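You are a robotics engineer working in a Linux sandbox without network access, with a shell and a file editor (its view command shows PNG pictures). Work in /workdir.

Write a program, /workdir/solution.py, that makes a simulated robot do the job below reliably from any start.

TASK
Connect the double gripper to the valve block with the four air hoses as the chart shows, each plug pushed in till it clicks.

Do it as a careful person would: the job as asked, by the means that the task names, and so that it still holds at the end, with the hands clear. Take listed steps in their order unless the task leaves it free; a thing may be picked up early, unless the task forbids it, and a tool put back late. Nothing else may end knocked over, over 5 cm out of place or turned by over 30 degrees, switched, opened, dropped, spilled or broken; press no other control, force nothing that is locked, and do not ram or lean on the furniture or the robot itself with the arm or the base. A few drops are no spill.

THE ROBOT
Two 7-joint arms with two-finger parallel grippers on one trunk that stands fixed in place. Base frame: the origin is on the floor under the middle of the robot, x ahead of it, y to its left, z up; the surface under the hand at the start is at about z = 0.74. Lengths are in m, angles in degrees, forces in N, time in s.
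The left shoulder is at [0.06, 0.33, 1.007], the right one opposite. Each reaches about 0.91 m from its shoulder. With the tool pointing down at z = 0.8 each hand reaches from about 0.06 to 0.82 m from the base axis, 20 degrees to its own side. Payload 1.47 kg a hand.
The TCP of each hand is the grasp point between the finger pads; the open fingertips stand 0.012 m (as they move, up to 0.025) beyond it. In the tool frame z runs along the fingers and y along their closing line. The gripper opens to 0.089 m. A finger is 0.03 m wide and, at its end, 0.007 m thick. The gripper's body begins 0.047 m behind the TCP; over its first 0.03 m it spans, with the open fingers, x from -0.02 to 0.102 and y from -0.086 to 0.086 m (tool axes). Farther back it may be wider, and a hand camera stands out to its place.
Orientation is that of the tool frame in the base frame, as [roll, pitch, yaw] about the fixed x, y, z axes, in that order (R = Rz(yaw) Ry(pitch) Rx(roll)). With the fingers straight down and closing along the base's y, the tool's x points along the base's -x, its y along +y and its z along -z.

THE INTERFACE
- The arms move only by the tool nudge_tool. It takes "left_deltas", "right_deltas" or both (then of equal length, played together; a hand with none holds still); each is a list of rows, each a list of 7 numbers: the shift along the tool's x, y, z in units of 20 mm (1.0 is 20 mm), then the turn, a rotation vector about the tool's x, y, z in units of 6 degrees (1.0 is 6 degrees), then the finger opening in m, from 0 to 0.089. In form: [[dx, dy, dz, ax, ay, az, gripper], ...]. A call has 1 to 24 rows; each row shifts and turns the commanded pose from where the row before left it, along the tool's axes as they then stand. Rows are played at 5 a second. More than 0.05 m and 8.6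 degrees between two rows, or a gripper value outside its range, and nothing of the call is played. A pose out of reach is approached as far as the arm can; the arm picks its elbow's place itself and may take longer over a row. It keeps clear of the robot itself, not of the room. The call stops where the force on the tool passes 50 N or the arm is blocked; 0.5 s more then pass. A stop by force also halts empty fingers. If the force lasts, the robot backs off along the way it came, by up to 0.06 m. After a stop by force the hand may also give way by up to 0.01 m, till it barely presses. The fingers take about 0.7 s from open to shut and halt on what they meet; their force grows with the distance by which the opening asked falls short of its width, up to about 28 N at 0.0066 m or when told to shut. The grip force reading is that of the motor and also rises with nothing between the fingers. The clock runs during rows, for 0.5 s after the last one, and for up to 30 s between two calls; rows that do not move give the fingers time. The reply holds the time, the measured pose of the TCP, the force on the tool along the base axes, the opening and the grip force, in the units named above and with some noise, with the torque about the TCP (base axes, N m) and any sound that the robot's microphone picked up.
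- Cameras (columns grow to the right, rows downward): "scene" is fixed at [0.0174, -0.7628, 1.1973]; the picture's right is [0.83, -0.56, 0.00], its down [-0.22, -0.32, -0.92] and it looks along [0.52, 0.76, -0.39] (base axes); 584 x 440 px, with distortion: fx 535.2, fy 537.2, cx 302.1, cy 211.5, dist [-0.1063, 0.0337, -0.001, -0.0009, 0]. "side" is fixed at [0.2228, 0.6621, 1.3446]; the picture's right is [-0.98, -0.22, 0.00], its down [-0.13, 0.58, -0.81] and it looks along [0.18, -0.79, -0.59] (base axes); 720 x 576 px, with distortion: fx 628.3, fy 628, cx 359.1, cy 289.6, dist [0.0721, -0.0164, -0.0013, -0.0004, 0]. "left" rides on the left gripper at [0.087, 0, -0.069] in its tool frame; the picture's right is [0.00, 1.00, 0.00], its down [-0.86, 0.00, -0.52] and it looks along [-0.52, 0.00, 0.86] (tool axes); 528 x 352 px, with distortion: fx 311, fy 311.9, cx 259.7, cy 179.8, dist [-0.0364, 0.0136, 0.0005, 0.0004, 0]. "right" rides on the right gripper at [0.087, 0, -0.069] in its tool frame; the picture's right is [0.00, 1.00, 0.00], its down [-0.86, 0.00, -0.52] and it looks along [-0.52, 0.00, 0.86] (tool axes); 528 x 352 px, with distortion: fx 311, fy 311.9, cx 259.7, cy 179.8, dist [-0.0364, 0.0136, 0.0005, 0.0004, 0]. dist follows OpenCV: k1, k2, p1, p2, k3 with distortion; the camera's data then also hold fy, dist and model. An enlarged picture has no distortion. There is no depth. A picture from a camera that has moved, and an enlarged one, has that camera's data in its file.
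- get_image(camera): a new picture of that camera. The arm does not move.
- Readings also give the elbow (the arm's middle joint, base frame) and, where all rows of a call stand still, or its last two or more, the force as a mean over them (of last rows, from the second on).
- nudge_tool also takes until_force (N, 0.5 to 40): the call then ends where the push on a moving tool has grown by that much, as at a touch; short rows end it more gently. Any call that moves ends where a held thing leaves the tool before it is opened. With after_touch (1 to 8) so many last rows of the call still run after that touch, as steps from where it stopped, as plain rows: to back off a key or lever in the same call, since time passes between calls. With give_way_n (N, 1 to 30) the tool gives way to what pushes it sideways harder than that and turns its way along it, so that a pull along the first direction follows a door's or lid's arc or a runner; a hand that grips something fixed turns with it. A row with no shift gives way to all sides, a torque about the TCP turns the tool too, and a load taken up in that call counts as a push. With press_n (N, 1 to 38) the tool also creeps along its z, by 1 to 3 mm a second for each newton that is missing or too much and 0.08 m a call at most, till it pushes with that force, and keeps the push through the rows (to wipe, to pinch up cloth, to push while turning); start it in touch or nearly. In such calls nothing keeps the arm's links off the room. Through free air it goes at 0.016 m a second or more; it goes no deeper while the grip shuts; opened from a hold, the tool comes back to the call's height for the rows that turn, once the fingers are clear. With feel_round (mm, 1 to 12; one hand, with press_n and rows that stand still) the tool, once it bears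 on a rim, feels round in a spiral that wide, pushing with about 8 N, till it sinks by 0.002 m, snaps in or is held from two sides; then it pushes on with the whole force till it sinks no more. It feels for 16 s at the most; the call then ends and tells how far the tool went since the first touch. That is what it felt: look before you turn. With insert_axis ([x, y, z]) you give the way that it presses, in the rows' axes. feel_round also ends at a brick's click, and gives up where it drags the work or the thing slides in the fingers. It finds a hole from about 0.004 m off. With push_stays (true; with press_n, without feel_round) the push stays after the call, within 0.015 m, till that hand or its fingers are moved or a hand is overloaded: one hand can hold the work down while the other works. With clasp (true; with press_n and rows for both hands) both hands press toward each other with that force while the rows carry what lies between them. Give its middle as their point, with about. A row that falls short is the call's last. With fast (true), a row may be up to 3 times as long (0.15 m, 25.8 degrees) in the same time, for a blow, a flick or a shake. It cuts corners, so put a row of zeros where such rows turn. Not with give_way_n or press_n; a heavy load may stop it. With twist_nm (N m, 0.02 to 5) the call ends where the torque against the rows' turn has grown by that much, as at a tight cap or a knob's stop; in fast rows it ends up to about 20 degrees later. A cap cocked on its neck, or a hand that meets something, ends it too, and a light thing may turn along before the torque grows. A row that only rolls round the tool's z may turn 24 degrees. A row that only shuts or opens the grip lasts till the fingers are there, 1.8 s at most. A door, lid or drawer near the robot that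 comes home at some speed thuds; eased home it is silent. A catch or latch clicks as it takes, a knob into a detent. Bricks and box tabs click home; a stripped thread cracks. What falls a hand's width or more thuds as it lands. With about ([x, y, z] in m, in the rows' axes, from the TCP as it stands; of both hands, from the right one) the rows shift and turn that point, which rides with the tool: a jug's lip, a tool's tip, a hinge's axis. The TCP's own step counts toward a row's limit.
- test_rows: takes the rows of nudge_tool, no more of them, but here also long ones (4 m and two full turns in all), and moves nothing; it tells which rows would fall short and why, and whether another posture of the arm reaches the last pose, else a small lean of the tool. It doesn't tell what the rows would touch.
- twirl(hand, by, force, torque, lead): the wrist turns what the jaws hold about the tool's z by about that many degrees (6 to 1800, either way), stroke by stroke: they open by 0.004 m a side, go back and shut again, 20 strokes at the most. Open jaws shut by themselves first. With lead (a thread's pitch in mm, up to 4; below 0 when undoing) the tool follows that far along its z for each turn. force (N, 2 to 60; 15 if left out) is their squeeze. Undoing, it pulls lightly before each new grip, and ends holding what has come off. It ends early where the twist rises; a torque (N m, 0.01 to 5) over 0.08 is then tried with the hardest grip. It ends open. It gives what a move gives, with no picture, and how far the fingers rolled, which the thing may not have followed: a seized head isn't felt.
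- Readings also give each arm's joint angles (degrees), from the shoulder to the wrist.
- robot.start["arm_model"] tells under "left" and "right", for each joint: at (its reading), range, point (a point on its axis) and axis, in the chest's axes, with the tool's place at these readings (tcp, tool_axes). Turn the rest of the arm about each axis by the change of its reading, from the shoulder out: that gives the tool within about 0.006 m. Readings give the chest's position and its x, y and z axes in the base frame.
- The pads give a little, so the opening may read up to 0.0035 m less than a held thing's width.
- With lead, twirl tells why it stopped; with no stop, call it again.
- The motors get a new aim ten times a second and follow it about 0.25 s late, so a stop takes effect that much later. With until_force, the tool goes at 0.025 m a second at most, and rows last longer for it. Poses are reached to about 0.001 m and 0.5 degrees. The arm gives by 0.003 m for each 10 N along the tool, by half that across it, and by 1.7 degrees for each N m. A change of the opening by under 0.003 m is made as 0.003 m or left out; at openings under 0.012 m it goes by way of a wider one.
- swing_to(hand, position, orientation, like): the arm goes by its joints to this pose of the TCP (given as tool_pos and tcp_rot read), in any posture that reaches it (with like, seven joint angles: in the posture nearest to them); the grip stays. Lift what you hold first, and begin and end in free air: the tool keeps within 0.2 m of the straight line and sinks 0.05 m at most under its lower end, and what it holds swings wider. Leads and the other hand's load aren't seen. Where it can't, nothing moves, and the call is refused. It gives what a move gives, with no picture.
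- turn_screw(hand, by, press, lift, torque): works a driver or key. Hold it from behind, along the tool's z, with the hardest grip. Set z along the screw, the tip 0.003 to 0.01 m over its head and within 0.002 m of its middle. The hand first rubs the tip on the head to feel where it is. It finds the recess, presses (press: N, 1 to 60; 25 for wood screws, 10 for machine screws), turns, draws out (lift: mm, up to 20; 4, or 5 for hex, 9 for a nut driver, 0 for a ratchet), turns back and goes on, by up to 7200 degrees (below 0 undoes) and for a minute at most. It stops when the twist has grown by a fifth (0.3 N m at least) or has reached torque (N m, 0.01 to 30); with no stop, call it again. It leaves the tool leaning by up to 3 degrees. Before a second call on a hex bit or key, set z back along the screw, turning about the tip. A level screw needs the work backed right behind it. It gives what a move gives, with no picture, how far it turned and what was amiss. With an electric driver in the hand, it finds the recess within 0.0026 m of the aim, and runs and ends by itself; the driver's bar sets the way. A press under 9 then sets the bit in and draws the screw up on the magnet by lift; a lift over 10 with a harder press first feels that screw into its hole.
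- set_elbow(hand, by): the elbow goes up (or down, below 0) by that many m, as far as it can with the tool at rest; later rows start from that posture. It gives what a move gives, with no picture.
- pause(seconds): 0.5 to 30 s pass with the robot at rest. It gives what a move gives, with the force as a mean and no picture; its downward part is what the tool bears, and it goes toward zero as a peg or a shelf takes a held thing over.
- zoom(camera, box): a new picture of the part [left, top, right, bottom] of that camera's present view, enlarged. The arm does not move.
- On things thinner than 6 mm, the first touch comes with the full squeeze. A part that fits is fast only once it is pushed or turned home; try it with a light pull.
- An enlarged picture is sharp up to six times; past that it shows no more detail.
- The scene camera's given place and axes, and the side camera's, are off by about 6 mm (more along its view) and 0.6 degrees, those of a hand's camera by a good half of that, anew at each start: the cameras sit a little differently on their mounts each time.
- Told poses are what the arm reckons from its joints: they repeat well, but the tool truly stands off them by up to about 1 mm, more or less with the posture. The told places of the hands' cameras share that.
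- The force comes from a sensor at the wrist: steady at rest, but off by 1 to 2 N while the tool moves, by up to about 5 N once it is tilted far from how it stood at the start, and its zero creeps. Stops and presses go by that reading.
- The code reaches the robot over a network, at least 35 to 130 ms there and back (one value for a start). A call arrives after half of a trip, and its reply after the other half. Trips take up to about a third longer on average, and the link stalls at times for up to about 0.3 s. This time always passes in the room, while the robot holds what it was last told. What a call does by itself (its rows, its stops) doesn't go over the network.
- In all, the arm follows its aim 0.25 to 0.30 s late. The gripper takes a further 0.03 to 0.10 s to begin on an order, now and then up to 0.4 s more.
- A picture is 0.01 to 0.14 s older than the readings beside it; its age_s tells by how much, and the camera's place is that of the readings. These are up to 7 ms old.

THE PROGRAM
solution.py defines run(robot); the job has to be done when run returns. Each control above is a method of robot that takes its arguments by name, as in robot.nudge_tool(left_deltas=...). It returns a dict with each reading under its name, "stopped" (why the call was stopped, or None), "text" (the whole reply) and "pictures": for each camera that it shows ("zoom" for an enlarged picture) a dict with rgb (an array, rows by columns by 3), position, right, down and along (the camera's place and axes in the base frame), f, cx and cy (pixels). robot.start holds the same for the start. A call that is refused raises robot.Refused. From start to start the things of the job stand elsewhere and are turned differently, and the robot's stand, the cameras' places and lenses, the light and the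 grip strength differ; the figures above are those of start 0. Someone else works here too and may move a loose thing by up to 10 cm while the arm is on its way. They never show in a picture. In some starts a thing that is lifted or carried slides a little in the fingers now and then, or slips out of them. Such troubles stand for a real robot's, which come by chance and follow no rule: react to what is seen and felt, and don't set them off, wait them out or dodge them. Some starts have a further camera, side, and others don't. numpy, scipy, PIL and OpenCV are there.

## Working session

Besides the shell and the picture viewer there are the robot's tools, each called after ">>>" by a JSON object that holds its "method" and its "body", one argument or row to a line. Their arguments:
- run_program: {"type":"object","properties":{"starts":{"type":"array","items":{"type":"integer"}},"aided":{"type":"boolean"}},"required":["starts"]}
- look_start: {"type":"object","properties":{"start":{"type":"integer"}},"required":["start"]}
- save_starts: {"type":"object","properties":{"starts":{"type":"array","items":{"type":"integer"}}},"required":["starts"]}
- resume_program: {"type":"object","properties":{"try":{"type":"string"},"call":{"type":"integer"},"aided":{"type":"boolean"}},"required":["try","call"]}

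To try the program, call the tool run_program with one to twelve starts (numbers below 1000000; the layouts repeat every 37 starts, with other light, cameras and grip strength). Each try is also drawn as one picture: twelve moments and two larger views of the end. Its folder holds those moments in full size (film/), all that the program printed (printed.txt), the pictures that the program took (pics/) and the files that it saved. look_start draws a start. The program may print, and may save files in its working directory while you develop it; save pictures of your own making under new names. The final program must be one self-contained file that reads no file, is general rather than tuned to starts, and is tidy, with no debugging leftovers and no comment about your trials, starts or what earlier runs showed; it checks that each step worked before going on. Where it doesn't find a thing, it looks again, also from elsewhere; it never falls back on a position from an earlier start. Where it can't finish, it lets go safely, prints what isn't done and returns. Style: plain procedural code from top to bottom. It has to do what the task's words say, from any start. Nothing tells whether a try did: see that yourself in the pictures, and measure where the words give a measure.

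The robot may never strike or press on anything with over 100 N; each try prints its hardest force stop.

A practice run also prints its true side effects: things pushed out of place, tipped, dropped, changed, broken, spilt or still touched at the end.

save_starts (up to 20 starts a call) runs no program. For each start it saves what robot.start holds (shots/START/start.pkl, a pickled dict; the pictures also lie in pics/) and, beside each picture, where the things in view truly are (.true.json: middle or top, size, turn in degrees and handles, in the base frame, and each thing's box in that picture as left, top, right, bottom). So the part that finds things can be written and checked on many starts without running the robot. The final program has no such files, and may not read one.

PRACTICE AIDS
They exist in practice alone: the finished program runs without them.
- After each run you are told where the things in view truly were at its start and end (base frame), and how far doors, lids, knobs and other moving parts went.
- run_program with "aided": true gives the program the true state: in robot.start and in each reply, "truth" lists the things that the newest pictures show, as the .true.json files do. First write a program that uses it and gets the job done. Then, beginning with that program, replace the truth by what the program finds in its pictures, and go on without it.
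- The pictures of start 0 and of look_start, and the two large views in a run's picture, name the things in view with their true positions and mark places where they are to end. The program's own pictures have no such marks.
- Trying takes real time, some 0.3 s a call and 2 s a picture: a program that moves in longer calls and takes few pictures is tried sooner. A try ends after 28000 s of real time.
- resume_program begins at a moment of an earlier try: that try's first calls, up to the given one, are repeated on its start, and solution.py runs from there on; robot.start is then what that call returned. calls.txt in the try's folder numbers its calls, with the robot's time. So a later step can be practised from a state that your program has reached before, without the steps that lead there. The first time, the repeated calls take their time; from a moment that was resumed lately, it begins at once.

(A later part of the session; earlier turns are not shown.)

```bash
cd /workdir && ls dev && cat dev/p7_plan.py dev/p8_job.py
```

```text
ba0.py
base.py
build.sh
cam.py
cross.pkl
dbg.py
e1.py
e10.py
e11.py
e12.py
e2.py
e3.py
e4.py
e5.py
e6.py
e7.py
e8.py
e9.py
final.py
final_solution.py
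kin.py
lay.py
off.py
p1_head.py
p2_cam.py
p3_ports.py
p4_move.py
p5_chart.py
p6_plugs.py
p7_plan.py
p8_job.py
sub.py
sum.py
t1.py
t10.py
t11.py
t12.py
t13.py
t14.py
t15.py
t16.py
t17.py
t18.py
t19.py
t2.py
t20.py
t21.py
t22.py
t3.py
t4.py
t5.py
t6.py
t7.py
t8.py
t9.py
vw.py


# ---------------------------------------------------------------- choosing what to take, and how

def bench_middle(world):
    return (world["blocks"]["left"][:3] + world["blocks"]["right"][:3]) / 2


def seat(world, colour, side):
    """The pose of a plug that is home in its port."""
    block = world["blocks"][side]
    return np.r_[port_places(block)[world["plan"][colour][side]] - PLUG_FRONT * heading(block[3]), block[3], 0.0]


def box_points(boxes, spacing):
    """Points on the faces of boxes."""
    points = []
    for low, high in boxes:
        steps = [np.linspace(a, b, int((b - a) / spacing) + 2) for a, b in zip(low, high)]
        lattice = np.array(list(itertools.product(*steps)))
        points.append(lattice[((lattice == low) | (lattice == high)).any(1)])
    return np.vstack(points)


def hand_points(jaw):
    half = np.vstack([box_points(FINGER_BOXES, 0.008) + [0, jaw / 2, 0], box_points(HAND_BOXES, 0.016)])
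    return np.vstack([half, half * [1, -1, 1]])


def plug_distance(poses, points, stub=0.0):
    """How far points lie outside the nearest of these plugs, each with a stub of its hose."""
    nearest = np.full(len(points), np.inf)
    for pose in poses:
        along = (points - pose[:3]) @ heading(pose[3])
        aside = np.linalg.norm(points - pose[:3] - np.outer(along, heading(pose[3])), axis=1)
        body = np.maximum(aside - PLUG_RADIUS, np.maximum(along - PLUG_FRONT, PLUG_BACK - along))
        core = np.maximum(aside - 0.004, np.maximum(along - PLUG_TIP, PLUG_TAIL - stub - along))
        nearest = np.minimum(nearest, np.minimum(body, core))
    return nearest


def clearance(world, points):
    """The least distance of points from the blocks and from the plugs that are home."""
    seated = [seat(world, *end) for end in world["done"]]
    return min(block_distance(world["blocks"], points).min(), plug_distance(seated, points, 0.035).min())


def in_reach(hand, pose, spare=0.0):
    """Whether the wrist is neither too near the shoulder nor too far from it, with the tool down at the table."""
    wrist = pose[:3] - WRIST_LENGTH * axes_of(pose)[:, 2]
    return ARM_FOLD + spare < np.linalg.norm(wrist[:2] - SHOULDER * [1, SIDE[hand]]) < ARM_REACH - spare


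def off_shoulder(hand, place):
    """The nearest x and y at which the upright tool leaves the arm room to fold."""
    offset = place[:2] - SHOULDER * [1, SIDE[hand]]
    return place[:2] + unit(offset) * max(0.0, ARM_FOLD - np.linalg.norm(offset))


def wrist_yaw(hand, yaw):
    """The same heading within the half turn and more that this wrist has to its own side, or None."""
    outward = (SIDE[hand] * yaw + 20.0) % 360.0 - 20.0
    return SIDE[hand] * outward if outward < 280.0 else None


def grasp_pose(plug, grasp):
    """The pose that straddles a plug as deeply as the table, or a hose beside the plug, allows."""
    yaw = wrist_yaw(grasp["hand"], plug[3]) or 0.0
    axes = downward(yaw, grasp["tilt"], grasp["lean"])
    corner = 0.015 * abs(axes[2, 0]) + (grasp["jaw"] / 2 + 0.007) * abs(axes[2, 1])
    beyond = min(FINGER_REACH - GRIP_ABOVE, (plug[2] - TABLE_Z - grasp["floor"] - corner) / -axes[2, 2])
    place = plug[:3] - grasp["behind"] * heading(yaw) + (beyond - FINGER_REACH) * axes[:, 2]
    return np.r_[place, yaw, grasp["tilt"], grasp["lean"]]


def clutter(cam, pose, behind, jaw):
    """How much of the strips that the fingers come down on and sweep is taken by hoses or plugs."""
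    along, across = np.linspace(-0.016, 0.016, 9) - behind, np.linspace(0.0115, jaw / 2 + 0.009, 7)
    flat = np.reshape([grid(along, across), grid(along, -across)], (-1, 2))
    pixels = project(cam, placed(pose[None], np.c_[flat, np.full(len(flat), -0.004)])[0])
    return sample(cam["taken"], pixels).reshape(2, 7, 9).max(1).mean(1).max()


def same_place(pose, another):
    return np.linalg.norm(pose[:2] - another[:2]) < 0.015


def misses_at(world, pose):
    """The grasps that have failed at this place."""
    return [grasp for place, grasp in world["misses"] if same_place(place, pose)]


def best_grasp(world, plug):
    """The cheapest way to take a plug that keeps the hand off the blocks, or None."""
    options, failed = [], [(miss["hand"], miss["tilt"], miss["lean"]) for miss in misses_at(world, plug["pose"])]
    for hand, behind, (tilt, lean), jaw in itertools.product(HANDS, GRIP_PLACES, GRIP_SLANTS, (JAW_CLEAR, JAW_TIGHT)):
        if wrist_yaw(hand, plug["pose"][3]) is None or (lean and jaw == JAW_CLEAR):
            continue
        crowded = clutter(plug["view"], plug["pose"], behind, jaw)
        grasp = {"hand": hand, "behind": behind, "tilt": tilt, "lean": lean, "jaw": jaw,
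                 "floor": 0.0005 if tilt or lean else 0.0062 if crowded > 0.25 else 0.002}
        grasp["cost"] = (4 * (hand != plug["side"]) + 2 * (behind != GRIP_BEHIND) + abs(tilt) / 12 + (lean / 12) ** 2
                         + 0.3 * (jaw != JAW_CLEAR) + crowded * (1.5 + abs(lean) / 6)
                         + 2 * failed.count((hand, tilt, lean)))
        options.append(grasp)
    best = None
    for grasp in sorted(options, key=lambda grasp: grasp["cost"]):
        if best and best["cost"] <= grasp["cost"]:
            break
        pose = grasp_pose(plug["pose"], grasp)
        points = pose[:3] + hand_points(grasp["jaw"]) @ axes_of(pose).T
        back = -NEAR * axes_of(pose)[:, 2]
        if in_reach(grasp["hand"], pose) and all(clearance(world, points + shift) > 0.003
                                                 for shift in (0.0, back / 2, back, back + 0.03 * UP)):
            grasp["cost"] += 5 * (plug_distance(plug["neighbours"], points).min() < 0.001)
            grasp["cost"] += not in_reach(grasp["hand"], pose, 0.015)
            best = grasp if not best or grasp["cost"] < best["cost"] else best
    return best


def in_port(colour, side, pose):
    """A plug that is to be taken out of its port."""
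    grasp = {"hand": side, "behind": GRIP_BEHIND, "tilt": 0, "lean": 0, "jaw": JAW_CLEAR, "floor": 0.0}
    return {"colour": colour, "side": side, "pose": pose, "grasp": grasp, "far": None, "pull": False, "in_port": True}


def drags(plug, end):
    """Whether a loose end near by would rise with a plug, since its hose lies on the plug or on the hose behind it."""
    def shown(colour, along):
        flat = grid(along, np.linspace(-0.004, 0.004, 9)).reshape(-1, 2)
        pixels = project(plug["view"], placed(plug["pose"][None], np.c_[flat, np.full(len(flat), -0.002)])[0])
        return sample(plug["view"]["masks"][colour], pixels).reshape(9, -1).max(0)
    if end["colour"] == plug["colour"] or np.linalg.norm(plug["pose"][:2] - end["pose"][:2]) > 0.17:
        return False
    hose, body = np.linspace(-0.075, -0.027, 49), np.linspace(PLUG_TAIL, PLUG_FRONT, 32)
    on_hose = shown(end["colour"], hose) - shown(plug["colour"], hose)
    return on_hose.max() > 0.5 or shown(end["colour"], body).max() > 0.8


def next_plug(world, plugs, setbacks):
    """The plug to take next. Those by the blocks come first, since connected hoses will hang over that place.

    An end that cannot be taken, or is not to be seen, is drawn clear by the other end of its hose.
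    """
    middle = bench_middle(world)
    for plug in plugs:
        plug["neighbours"] = [another["pose"] for another in plugs if another is not plug]
        plug["grasp"] = best_grasp(world, plug)
        plug["stuck"] = not plug["grasp"] or len(misses_at(world, plug["pose"])) >= 2
    for plug in plugs:
        plug["pull"] = plug["far"] is None or any(end["stuck"] for end in plugs if end["pose"] is plug["far"])
        outside = max(0.0, abs(plug["pose"][1] - middle[1]) - 0.2)
        plug["urge"] = (-10.0 * (middle[0] - plug["pose"][0]) - 25.0 * outside + 10.0 * plug["pull"]
                        - 3.0 * len(misses_at(world, plug["pose"])))
        if plug["grasp"]:
            plug["urge"] += 5.0 * bool(plug["grasp"]["lean"]) - plug["grasp"]["cost"]
    log('plugs', [(p["colour"], p["side"][0], int((middle[0] - p["pose"][0]) * 1000), int((p["pose"][1] - middle[1]) * 1000), int(wrap(p["pose"][3])), round(float(p["likeness"]), 2), p["grasp"] and round(float(p["grasp"]["cost"]), 1)) for p in plugs])
    for colour, side in sorted(world["done"]):
        ends = [plug for plug in plugs if plug["colour"] == colour]
        hopeless = setbacks % 2 == 0 and not any(end["grasp"] for end in ends)
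        stubborn = setbacks % 5 == 4 and all(end["stuck"] for end in ends)
        if (colour, other(side)) not in world["done"] and (hopeless or stubborn):
            far = ends[0]["pose"] if ends else None
            return dict(in_port(colour, side, seat(world, colour, side)), far=far, pull=True)
    ranked = sorted((plug for plug in plugs if plug["grasp"]), key=lambda plug: -plug["urge"])
    ahead = [end for end in ranked[1:] if not end["stuck"] and drags(ranked[0], end) and not drags(end, ranked[0])]
    return next(iter(ahead + ranked), None)


def free_spot(world, plug, hand):
    """The pose that lays a plug on a bare place near the hand, within its hose's reach and turned to its own side."""
    middle, here, side = bench_middle(world), tool_pose(world, hand), SIDE[plug["side"]]
    far = middle if plug["far"] is None else plug["far"][:3]
    square = np.dstack([grid(*[np.linspace(-0.03, 0.03, 21)] * 2), np.zeros((21, 21))])
    spots = []
    for back, aside in itertools.product(np.arange(0.11, 0.271, 0.02), np.arange(-0.34, 0.341, 0.02)):
        place = np.r_[middle[0] - back, middle[1] + aside, LYING_Z]
        away = place - far
        yaw = side * 90 + np.clip(wrap(np.degrees(np.arctan2(away[1], away[0])) - side * 90), -60, 60)
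        yaw = wrist_yaw(hand, yaw) or SIDE[hand] * 275.0
        pose = np.r_[place - GRIP_BEHIND * heading(yaw) + GRIP_ABOVE * UP, yaw, 0, 0]
        cam = world["views"]["left" if aside > 0 else "right"]
        cost = (np.linalg.norm(place[:2] - here[:2]) + 3 * sample(cam["taken"], project(cam, place + square), 1).mean()
                + 10 * max(0, np.linalg.norm(away) - HOSE_LENGTH)
                + 10 * (not in_reach(hand, pose) or not in_reach(plug["side"], pose)))
        spots.append((cost, pose))
    return min(spots, key=lambda spot: spot[0])[1]


# ---------------------------------------------------------------- finding the ports, the chart and the plugs

def find_blocks(robot, world):
    """Look over the table until two rows of ports are seen."""
    for x, y, tilt in ((0.40, -0.03, 8), (0.48, -0.12, 12), (0.34, 0.06, 15), (0.52, 0.06, 0)):
        for hand in HANDS:
            swing_home(robot, world, hand, np.r_[x, y + SIDE[hand] * 0.17, 1.05, 0, tilt, 0])
        rows = [row for hand in HANDS for row in find_port_rows(look(robot, world, hand))]
        rows = [block for score, block in sorted(rows, key=lambda row: -row[0]) if score > 0.045]
        apart = [block for block in rows if np.linalg.norm(block[:2] - rows[0][:2]) > 0.17]
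        if apart:
            world["blocks"] = dict(zip(HANDS, sorted([rows[0], apart[0]], key=lambda block: -block[1])))
            return True
    return False


def measure_block(robot, world, hand):
    """Measure this hand's block and camera against each other. Gives the port labels, or None if the rings disagree."""
    block, mount, views = world["blocks"][hand], np.zeros(6), []
    for distance, yaw, tilt in ((0.3, 0, 15), (0.21, 0, 38), (0.22, 45, 8), (0.19, 0, 0)):
        go_alone(robot, world, hand, aimed(block[:3], distance, block[3] + SIDE[hand] * yaw, tilt))
        views.append(look(robot, world, hand))
        if len(views) == 1:
            block = find_port_rows(views[0], block)[0][1]
        mount, block, agreeing = fit_block(views, mount, block)
        if len(views) == 2:
            label_view = look(robot, world, hand, block[:3] + 0.01 * UP, 0.06)
    labels = port_labels(mounted(label_view, mount), block)
    # Seen with the tool upright, as when plugging in, what is left of the camera's error cancels out.
    _, block, upright = fit_block(views[-1:], mount, block, mount_known=True)
    log('block', hand, block, mount * 1000, agreeing, upright)
    if agreeing < 11 or upright < 3:
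        return None
    world["blocks"][hand], world["mount"][hand] = block, mount
    return labels


def read_chart(robot, world, labels):
    """Look at the chart behind the blocks until its writing matches the labels of the ports."""
    standpoints = (("right", -0.03, 0.42), ("right", -0.13, 0.45), ("left", 0.08, 0.45), ("left", 0.0, 0.5))
    for hand, aside, distance in standpoints:
        go_alone(robot, world, hand, aimed(bench_middle(world) + [0.25, aside, 0.15], distance, 0, 25))
        rows = chart_rows(look(robot, world, hand))
        world["plan"] = rows and match_chart(rows, labels)
        log('chart', world["plan"])
        if world["plan"]:
            return True
    return False


def learn_bench(robot, world):
    """Find and measure both blocks and read the chart. True if every hose then has its two ports."""
    for _ in range(3):
        if find_blocks(robot, world):
            labels = {hand: measure_block(robot, world, hand) for hand in HANDS}
            if all(labels.values()) and read_chart(robot, world, labels):
                return True
    return False


def inspect(robot, world, hand):
    """Look closely at this hand's block. Strikes out plugs that are not home, and gives those that stick in a port."""
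    block, sticking = world["blocks"][hand], []
    inward = heading(block[3])
    if not go_alone(robot, world, hand, aimed(block[:3], 0.2, block[3], 0)):
        return sticking
    cam = look(robot, world, hand, block[:3] - 0.015 * inward, 0.055)
    dump('inspect', cam, world, hand=hand)
    cam = matched_to_labels(cam, block)
    flat = grid(np.linspace(-0.014, 0.008, 12), np.linspace(-0.006, 0.006, 7)).reshape(-1, 2)
    for colour, mask in colour_masks(cam).items():
        home = seat(world, colour, hand)
        poses = home - np.outer(np.arange(0.0, 0.0141, 0.001), np.r_[inward, 0, 0])
        shown = sample(mask, project(cam, placed(poses, np.c_[flat, np.zeros(len(flat))]))).mean(1)
        pose, _ = fit_plug(cam, poses[np.argmax(shown)], np.array([0.004, 0.001, 0, 0, 0]), 600)
        log('inspect', colour, hand, 'by colour %d short %.1f shown %.2f' % (np.argmax(shown), (home[:3] - pose[:3]) @ inward * 1000, shown.max()), (colour, hand) in world["done"])
        if shown.max() < 0.3 or (home[:3] - pose[:3]) @ inward > 0.0022:
            world["done"].discard((colour, hand))
        if shown.max() > 0.5 and (colour, hand) not in world["done"]:
            sticking.append(in_port(colour, hand, pose))
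    return sticking


def loose_ends(world, found):
    """The likeliest of the plugs found for each end that is not home, with its block and where its far end is."""
    plugs = []
    for colour in COLOURS:
        sides = [side for side in HANDS if (colour, side) not in world["done"]]
        taken, ends = [seat(world, colour, side) for side in HANDS if side not in sides], []
        for plug in sorted(found, key=lambda plug: -plug["likeness"]):
            pixels = project(plug["view"], [pose[:3] for pose in [plug["pose"], *taken]])
            if plug["colour"] == colour and len(taken) < 2 and all(np.linalg.norm(pixels[1:] - pixels[0], axis=1) > 10):
                taken.append(plug["pose"])
                ends.append(plug)
        if len(ends) == 1 and len(sides) == 2:
            sides = ["left" if heading(ends[0]["pose"][3])[1] > 0 else "right"]
        for plug, side in zip(sorted(ends, key=lambda plug: -plug["pose"][1]), sides):
            plugs.append(dict(plug, side=side, far=next((pose for pose in taken if pose is not plug["pose"]), None)))
    return plugs


def survey(robot, world, setbacks):
    """The plugs that lie loose on the table. It is looked at from further places if one is missing or in doubt."""
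    middle, found = bench_middle(world), []
    standpoints = ((0.19, 0.19, -10), (0.12, 0.3, -5), (0.27, 0.27, -10), (0.25, 0.15, 5))
    for count, (back, aside, tilt) in enumerate(standpoints):
        for hand in sorted(HANDS, key=lambda hand: tool_pose(world, hand)[2]):
            swing_home(robot, world, hand, np.r_[middle[0] - back, middle[1] + SIDE[hand] * aside, 1.1, 0, tilt, 0])
        set_jaws(robot, world, {hand: JAW_WIDE for hand in HANDS})
        for hand in HANDS:
            cam = table_view(look(robot, world, hand))
            dump('over_' + hand, cam, world)
            if count == 0:
                world["views"][hand] = cam
            for plug in find_plugs(cam, world["blocks"], middle + [-0.135, 0.03, 0], (0.21, 0.46)):
                plug["likeness"] -= 0.2 * sum(same_place(place, plug["pose"]) for place in world["mirages"])
                found.append(plug)
        plugs = loose_ends(world, found)
        if len(plugs) + len(world["done"]) == 8 and count >= setbacks // 2:
            break
    return plugs


# ---------------------------------------------------------------- handling a plug

def holding(world, hand):
    return 0.0125 < world["reading"][hand + "_opening"] < 0.0172


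def empty(world, hand):
    return world["reading"][hand + "_opening"] < 0.002


def let_go(robot, world, hand, jaw=JAW_CLEAR):
    """Open the fingers a little and draw them out upward."""
    set_jaws(robot, world, {hand: jaw})
    pose = tool_pose(world, hand)
    clear = np.r_[pose[:3] - 0.025 * axes_of(pose)[:, 2], pose[3:]]
    move(robot, world, {hand: [clear, np.r_[clear[:2], max(HOVER_Z, clear[2]), clear[3:]]]}, step=0.03)


def hover_over(robot, world, plug):
    """Find a plug again from right above it and choose the grasp anew. True if the hand can take it from here."""
    hand, pose = plug["grasp"]["hand"], plug["pose"]
    world["jaw"][hand] = JAW_CLEAR
    hover = np.r_[off_shoulder(hand, pose[:3] - 0.02 * heading(pose[3])), HOVER_Z, wrist_yaw(hand, pose[3]), 0, 0]
    if not go_alone(robot, world, hand, hover):
        return False
    cam = table_view(look(robot, world, hand, pose[:3], 0.06))
    dump('hover', cam, world, guess=pose)
    seen = [item for item in find_plugs(cam, world["blocks"], pose, (0.035, 0.035)) if item["colour"] == plug["colour"]]
    if seen:
        pose = max(seen, key=lambda item: item["likeness"])["pose"]
    pose, match = fit_plug(cam, pose, np.array([0.005, 0.005, 0, 15, 0]))
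    grasp = best_grasp(world, dict(plug, pose=pose, view=cam))
    log('hover', [round(float(i["likeness"]), 2) for i in seen], pose, round(match, 2), grasp and {k: v if k == 'hand' else round(float(v), 4) for k, v in grasp.items()})
    if match < (0.3 if seen else 0.42):
        world["mirages"].append(plug["pose"])
        return False
    if not grasp or grasp["hand"] != hand:
        return False
    plug.update(pose=pose, grasp=grasp)
    return True


def take(robot, world, plug):
    """Measure a plug from close by, grip it and lift it off the table or draw it from its port. True if it is held."""
    grasp, pose = plug["grasp"], plug["pose"]
    hand, goal = grasp["hand"], grasp_pose(pose, grasp)
    world["jaw"][hand] = grasp["jaw"]
    near = np.r_[goal[:3] - NEAR * axes_of(goal)[:, 2], goal[3:]]
    if (go_alone(robot, world, hand, np.r_[near[:2], HOVER_Z, near[3:]])
            and move(robot, world, {hand: [near]}, step=0.03, rest=2)):
        cam = look(robot, world, hand, pose[:3], 0.04)
        dump('near', cam, world, guess=pose)
        if plug.get("in_port"):
            pose, match = fit_plug(cam, pose, np.array([0.006, 0.003, 0, 0, 0]))
        else:
            pose, match = fit_plug(cam, pose + [0, 0, 0.003, 0, 0], np.array([0.008, 0.008, 0.006, 12, 22]), 9000)
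        log('near', pose, round(match, 2))
        if pose[2] < LYING_Z + 0.003 and abs(pose[4]) < 6:
            pose, match = fit_plug(cam, np.r_[pose[:2], LYING_Z, pose[3], 0], np.array([0.004, 0.004, 0, 4, 0]))
        goal = grasp_pose(pose, grasp)
        if match > 0.34 and abs(goal[3] - near[3]) < 20:
            move(robot, world, {hand: [np.r_[goal[:3] - 0.018 * axes_of(goal)[:, 2], goal[3:]]]}, step=0.01)
            move(robot, world, {hand: [goal]}, step=0.004, until_force=10)
            log('down', tool_pose(world, hand) - goal, world["reading"][hand + "_wrist_force"], world["reading"]["stopped"])
            if np.linalg.norm(tool_pose(world, hand)[:3] - goal[:3]) < 0.008:
                set_jaws(robot, world, {hand: 0.0})
            log('grip', world["reading"][hand + "_opening"], world["reading"][hand + "_grip_force"])
            back = -heading(goal[3])
            way = back if plug.get("in_port") else -axes_of(goal)[:, 2] + max(0.0, goal[4]) / 24 * back
            if holding(world, hand):
                move(robot, world, {hand: [goal + np.r_[0.03 * way, 0, 0, 0]]}, step=0.006)
                if holding(world, hand):
                    return True
    let_go(robot, world, hand, grasp["jaw"])
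    return False


def carry(robot, world, hand, goal):
    """Rise away from the blocks and go over a pose, stopping if the hose snags. True if the plug has got there."""
    pose = tool_pose(world, hand)
    high = np.r_[off_shoulder(hand, pose[:3] - 0.03 * heading(pose[3])), CARRY_Z, pose[3], 0, 0]
    high[0] = min(high[0], bench_middle(world)[0] - 0.06)
    moved = move(robot, world, {hand: [high, np.r_[goal[:2], CARRY_Z, goal[3:]]]}, step=0.025, until_force=SNAG_FORCE)
    log('carry', moved, world["reading"]["stopped"], world["reading"][hand + "_opening"], world["reading"][hand + "_wrist_force"], world["heard"], np.round(world["reading"][hand + "_joint angles"]))
    return moved and holding(world, hand)


def held_plug(robot, world, hand):
    """Where the plug is in the room, or None if it is not seen between the fingers."""
    pose = tool_pose(world, hand)
    cam = look(robot, world, hand, pose[:3] + axes_of(pose) @ [-0.014, 0, 0.018], 0.03)
    guess = np.r_[pose[:3] + axes_of(pose) @ [-GRIP_BEHIND, 0, GRIP_ABOVE], pose[3], pose[4]]
    plug, match = fit_plug(cam, guess, np.array([0.012, 0.003, 0.01, 1, 32]), 12000)
    dump('held', cam, world, fit=plug)
    log('held', (plug - guess) * [1000, 1000, 1000, 1, 1], round(match, 2))
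    return plug if match > 0.4 else None


def seat_in_view(robot, world, hand, home):
    """A plug's seat, corrected by where its ring is seen from here: the arm's small errors change with its posture."""
    inward = heading(home[3])
    port = home[:3] + PLUG_FRONT * inward
    cam = look(robot, world, hand, port, 0.03)
    dump('ring', cam, world, port=port)
    pixel = ring_centre(cam, port, home[3], share=0.55)
    miss = np.zeros(3) if pixel is None else onto_plane(cam, pixel, port, inward)[0] - port
    log('ring', None if pixel is None else miss * 1000)
    return home + np.r_[miss, 0, 0] if np.linalg.norm(miss) < 0.008 else home


def lined_up(world, hand, held, home, rise):
    """The tool's pose with the held plug home, its stem rising a little against the wrist's give; or None."""
    pose = tool_pose(world, hand)
    tip = (placed(held[None], np.array([[PLUG_TIP, 0, 0]]))[0, 0] - pose[:3]) @ axes_of(pose)
    for spare in (0.0, 2.0, 4.0):
        goal = np.r_[home[:4], pose[4] - held[4] + rise + spare, 0.0]
        goal[:3] += PLUG_TIP * heading(home[3]) - axes_of(goal) @ tip
        gap = block_distance(world["blocks"], goal[:3] + hand_points(2 * PLUG_RADIUS) @ axes_of(goal).T).min()
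        log('gap %.1f tilt %.1f' % (gap * 1000, goal[4]), tip * 1000)
        if gap > 0.001 and abs(goal[4]) < 30:
            return goal
    return None


def plug_in(robot, world, hand, plug):
    """Line the held plug up with its port and push until it clicks."""
    home = seat(world, plug["colour"], hand)
    inward = heading(home[3])
    ready = np.r_[home[:3] - 0.047 * inward + (GRIP_ABOVE + 0.004) * UP, home[3], 0, 0]
    if not carry(robot, world, hand, ready):
        return False
    for rise, force in ((3.5, 27), (5.0, 30), (2.0, 34), (3.5, 34)):
        if not move(robot, world, {hand: [ready]}, step=0.015, rest=2) or not holding(world, hand):
            return False
        held = held_plug(robot, world, hand)
        goal = None if held is None else lined_up(world, hand, held, seat_in_view(robot, world, hand, home), rise)
        if goal is None:
            return False
        for before in (0.022, 0.017):
            there = move(robot, world, {hand: [np.r_[goal[:3] - before * inward, goal[3:]]]}, step=0.004, rest=2)
            if not there or not holding(world, hand):
                return False
        log('lined', (tool_pose(world, hand) - goal) * [1000, 1000, 1000, 1, 1, 1], world["reading"][hand + "_wrist_force"], world["reading"][hand + "_opening"])
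        world["heard"].clear()
        note(world, robot.nudge_tool(**{hand + "_deltas": [[0.0] * 7] * 8}, press_n=force, feel_round=5,
                                     insert_axis=[*map(float, inward @ axes_of(goal))]))
        log('pushed', (tool_pose(world, hand) - goal) * [1000, 1000, 1000, 1, 1, 1], world["heard"], world["reading"][hand + "_wrist_force"], [line[-26:] for line in world["reading"]["text"].splitlines() if "first touch" in line], str(world["reading"]["stopped"])[30:75])
        if any("snap" in sound or "click" in sound for sound in world["heard"]):
            world["done"].add((plug["colour"], hand))
            let_go(robot, world, hand)
            return True
        pose = tool_pose(world, hand)
        move(robot, world, {hand: [np.r_[pose[:3] - 0.022 * inward, pose[3:]]]}, step=0.004)
    return False


def set_down(robot, world, hand):
    """Lower whatever the hand holds until it touches, and let go."""
    if not empty(world, hand):
        pose = tool_pose(world, hand)
        move(robot, world, {hand: [np.r_[pose[:2], LYING_Z + GRIP_ABOVE, pose[3:]]]}, step=0.004, until_force=3)
    let_go(robot, world, hand)


def lay_down(robot, world, hand, plug):
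    """Put a plug on a bare place of the table, from where it can be taken afresh."""
    spot = free_spot(world, plug, hand)
    log('lay', spot)
    if not empty(world, hand) and carry(robot, world, hand, spot):
        move(robot, world, {hand: [spot + [0, 0, 0.02, 0, 0, 0]]}, step=0.02)
    set_down(robot, world, hand)


def pull_clear(robot, world, hand, plug):
    """Draw the hose's far end out of its tight place by pulling this end toward the robot and aside."""
    middle, side = bench_middle(world), SIDE[plug["side"]]
    far = np.r_[middle - [0.05, 0.2 * side, 0], 0, 0] if plug["far"] is None else plug["far"]
    x = max(0.26, middle[0] - 0.36)
    y = far[1] + side * np.sqrt((HOSE_LENGTH + 0.19) ** 2 - (far[0] - x) ** 2)
    y = np.clip(y, SIDE[hand] * 0.2 - 0.42, SIDE[hand] * 0.2 + 0.42)
    yaw = np.degrees(np.arctan2(y - far[1], x - far[0]))
    log('pull', x, y, yaw)
    carry(robot, world, hand, np.r_[x, y, CARRY_Z, wrist_yaw(hand, yaw) or 0.0, 0, 0])
    plug["far"] = far + 0.14 * np.r_[heading(yaw), 0, 0]


# ---------------------------------------------------------------- the job

def connect_hoses(robot, world):
    """Plug in one end after another, until a close look shows all eight home or nothing more succeeds."""
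    most, setbacks, doubted = 0, 0, []
    while True:
        sticking = [plug for hand in doubted for plug in inspect(robot, world, hand)]
        if len(world["done"]) > most:
            most, setbacks = len(world["done"]), 0
        if most == 8 or setbacks > 13:
            return
        if sticking and setbacks % 3 < 2:
            plug = sticking[0]
        else:
            plug = next_plug(world, survey(robot, world, setbacks), setbacks)
        setbacks, doubted = setbacks + 1, HANDS
        if plug is None:
            continue
        log('== take', world["reading"]["time"], plug["colour"], plug["side"], plug["pull"], plug.get("in_port"))
        if not (plug.get("in_port") or hover_over(robot, world, plug)) or not take(robot, world, plug):
            world["misses"].append((plug["pose"], plug["grasp"]))
            continue
        hand, grasp = plug["grasp"]["hand"], plug["grasp"]
        world["done"].discard((plug["colour"], plug["side"]))
        fit_to_push = hand == plug["side"] and grasp["behind"] == GRIP_BEHIND and grasp["tilt"] >= 0
        if plug["pull"]:
            pull_clear(robot, world, hand, plug)
        elif fit_to_push and plug_in(robot, world, hand, plug):
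            doubted = [hand, other(hand)] if len(world["done"]) == 8 else [hand]
            continue
        lay_down(robot, world, hand, plug)


def run(robot):
    world = new_world(robot.start)
    try:
        if learn_bench(robot, world):
            connect_hoses(robot, world)
        else:
            print("The ports and the chart could not be made out.")
    except robot.Refused as refusal:
        print("The robot refused a move:", refusal)
    for hand in sorted(HANDS, key=lambda hand: tool_pose(world, hand)[2]):
        if world["jaw"][hand] == 0.0:
            set_down(robot, world, hand)
        swing_home(robot, world, hand, parked(hand))
    missing = [f"the {colour} hose at the {side} block" for colour in COLOURS for side in HANDS
               if (colour, side) not in world["done"]]
    print("Not connected: " + ", ".join(missing) + "." if missing else "All four hoses are connected.")
```

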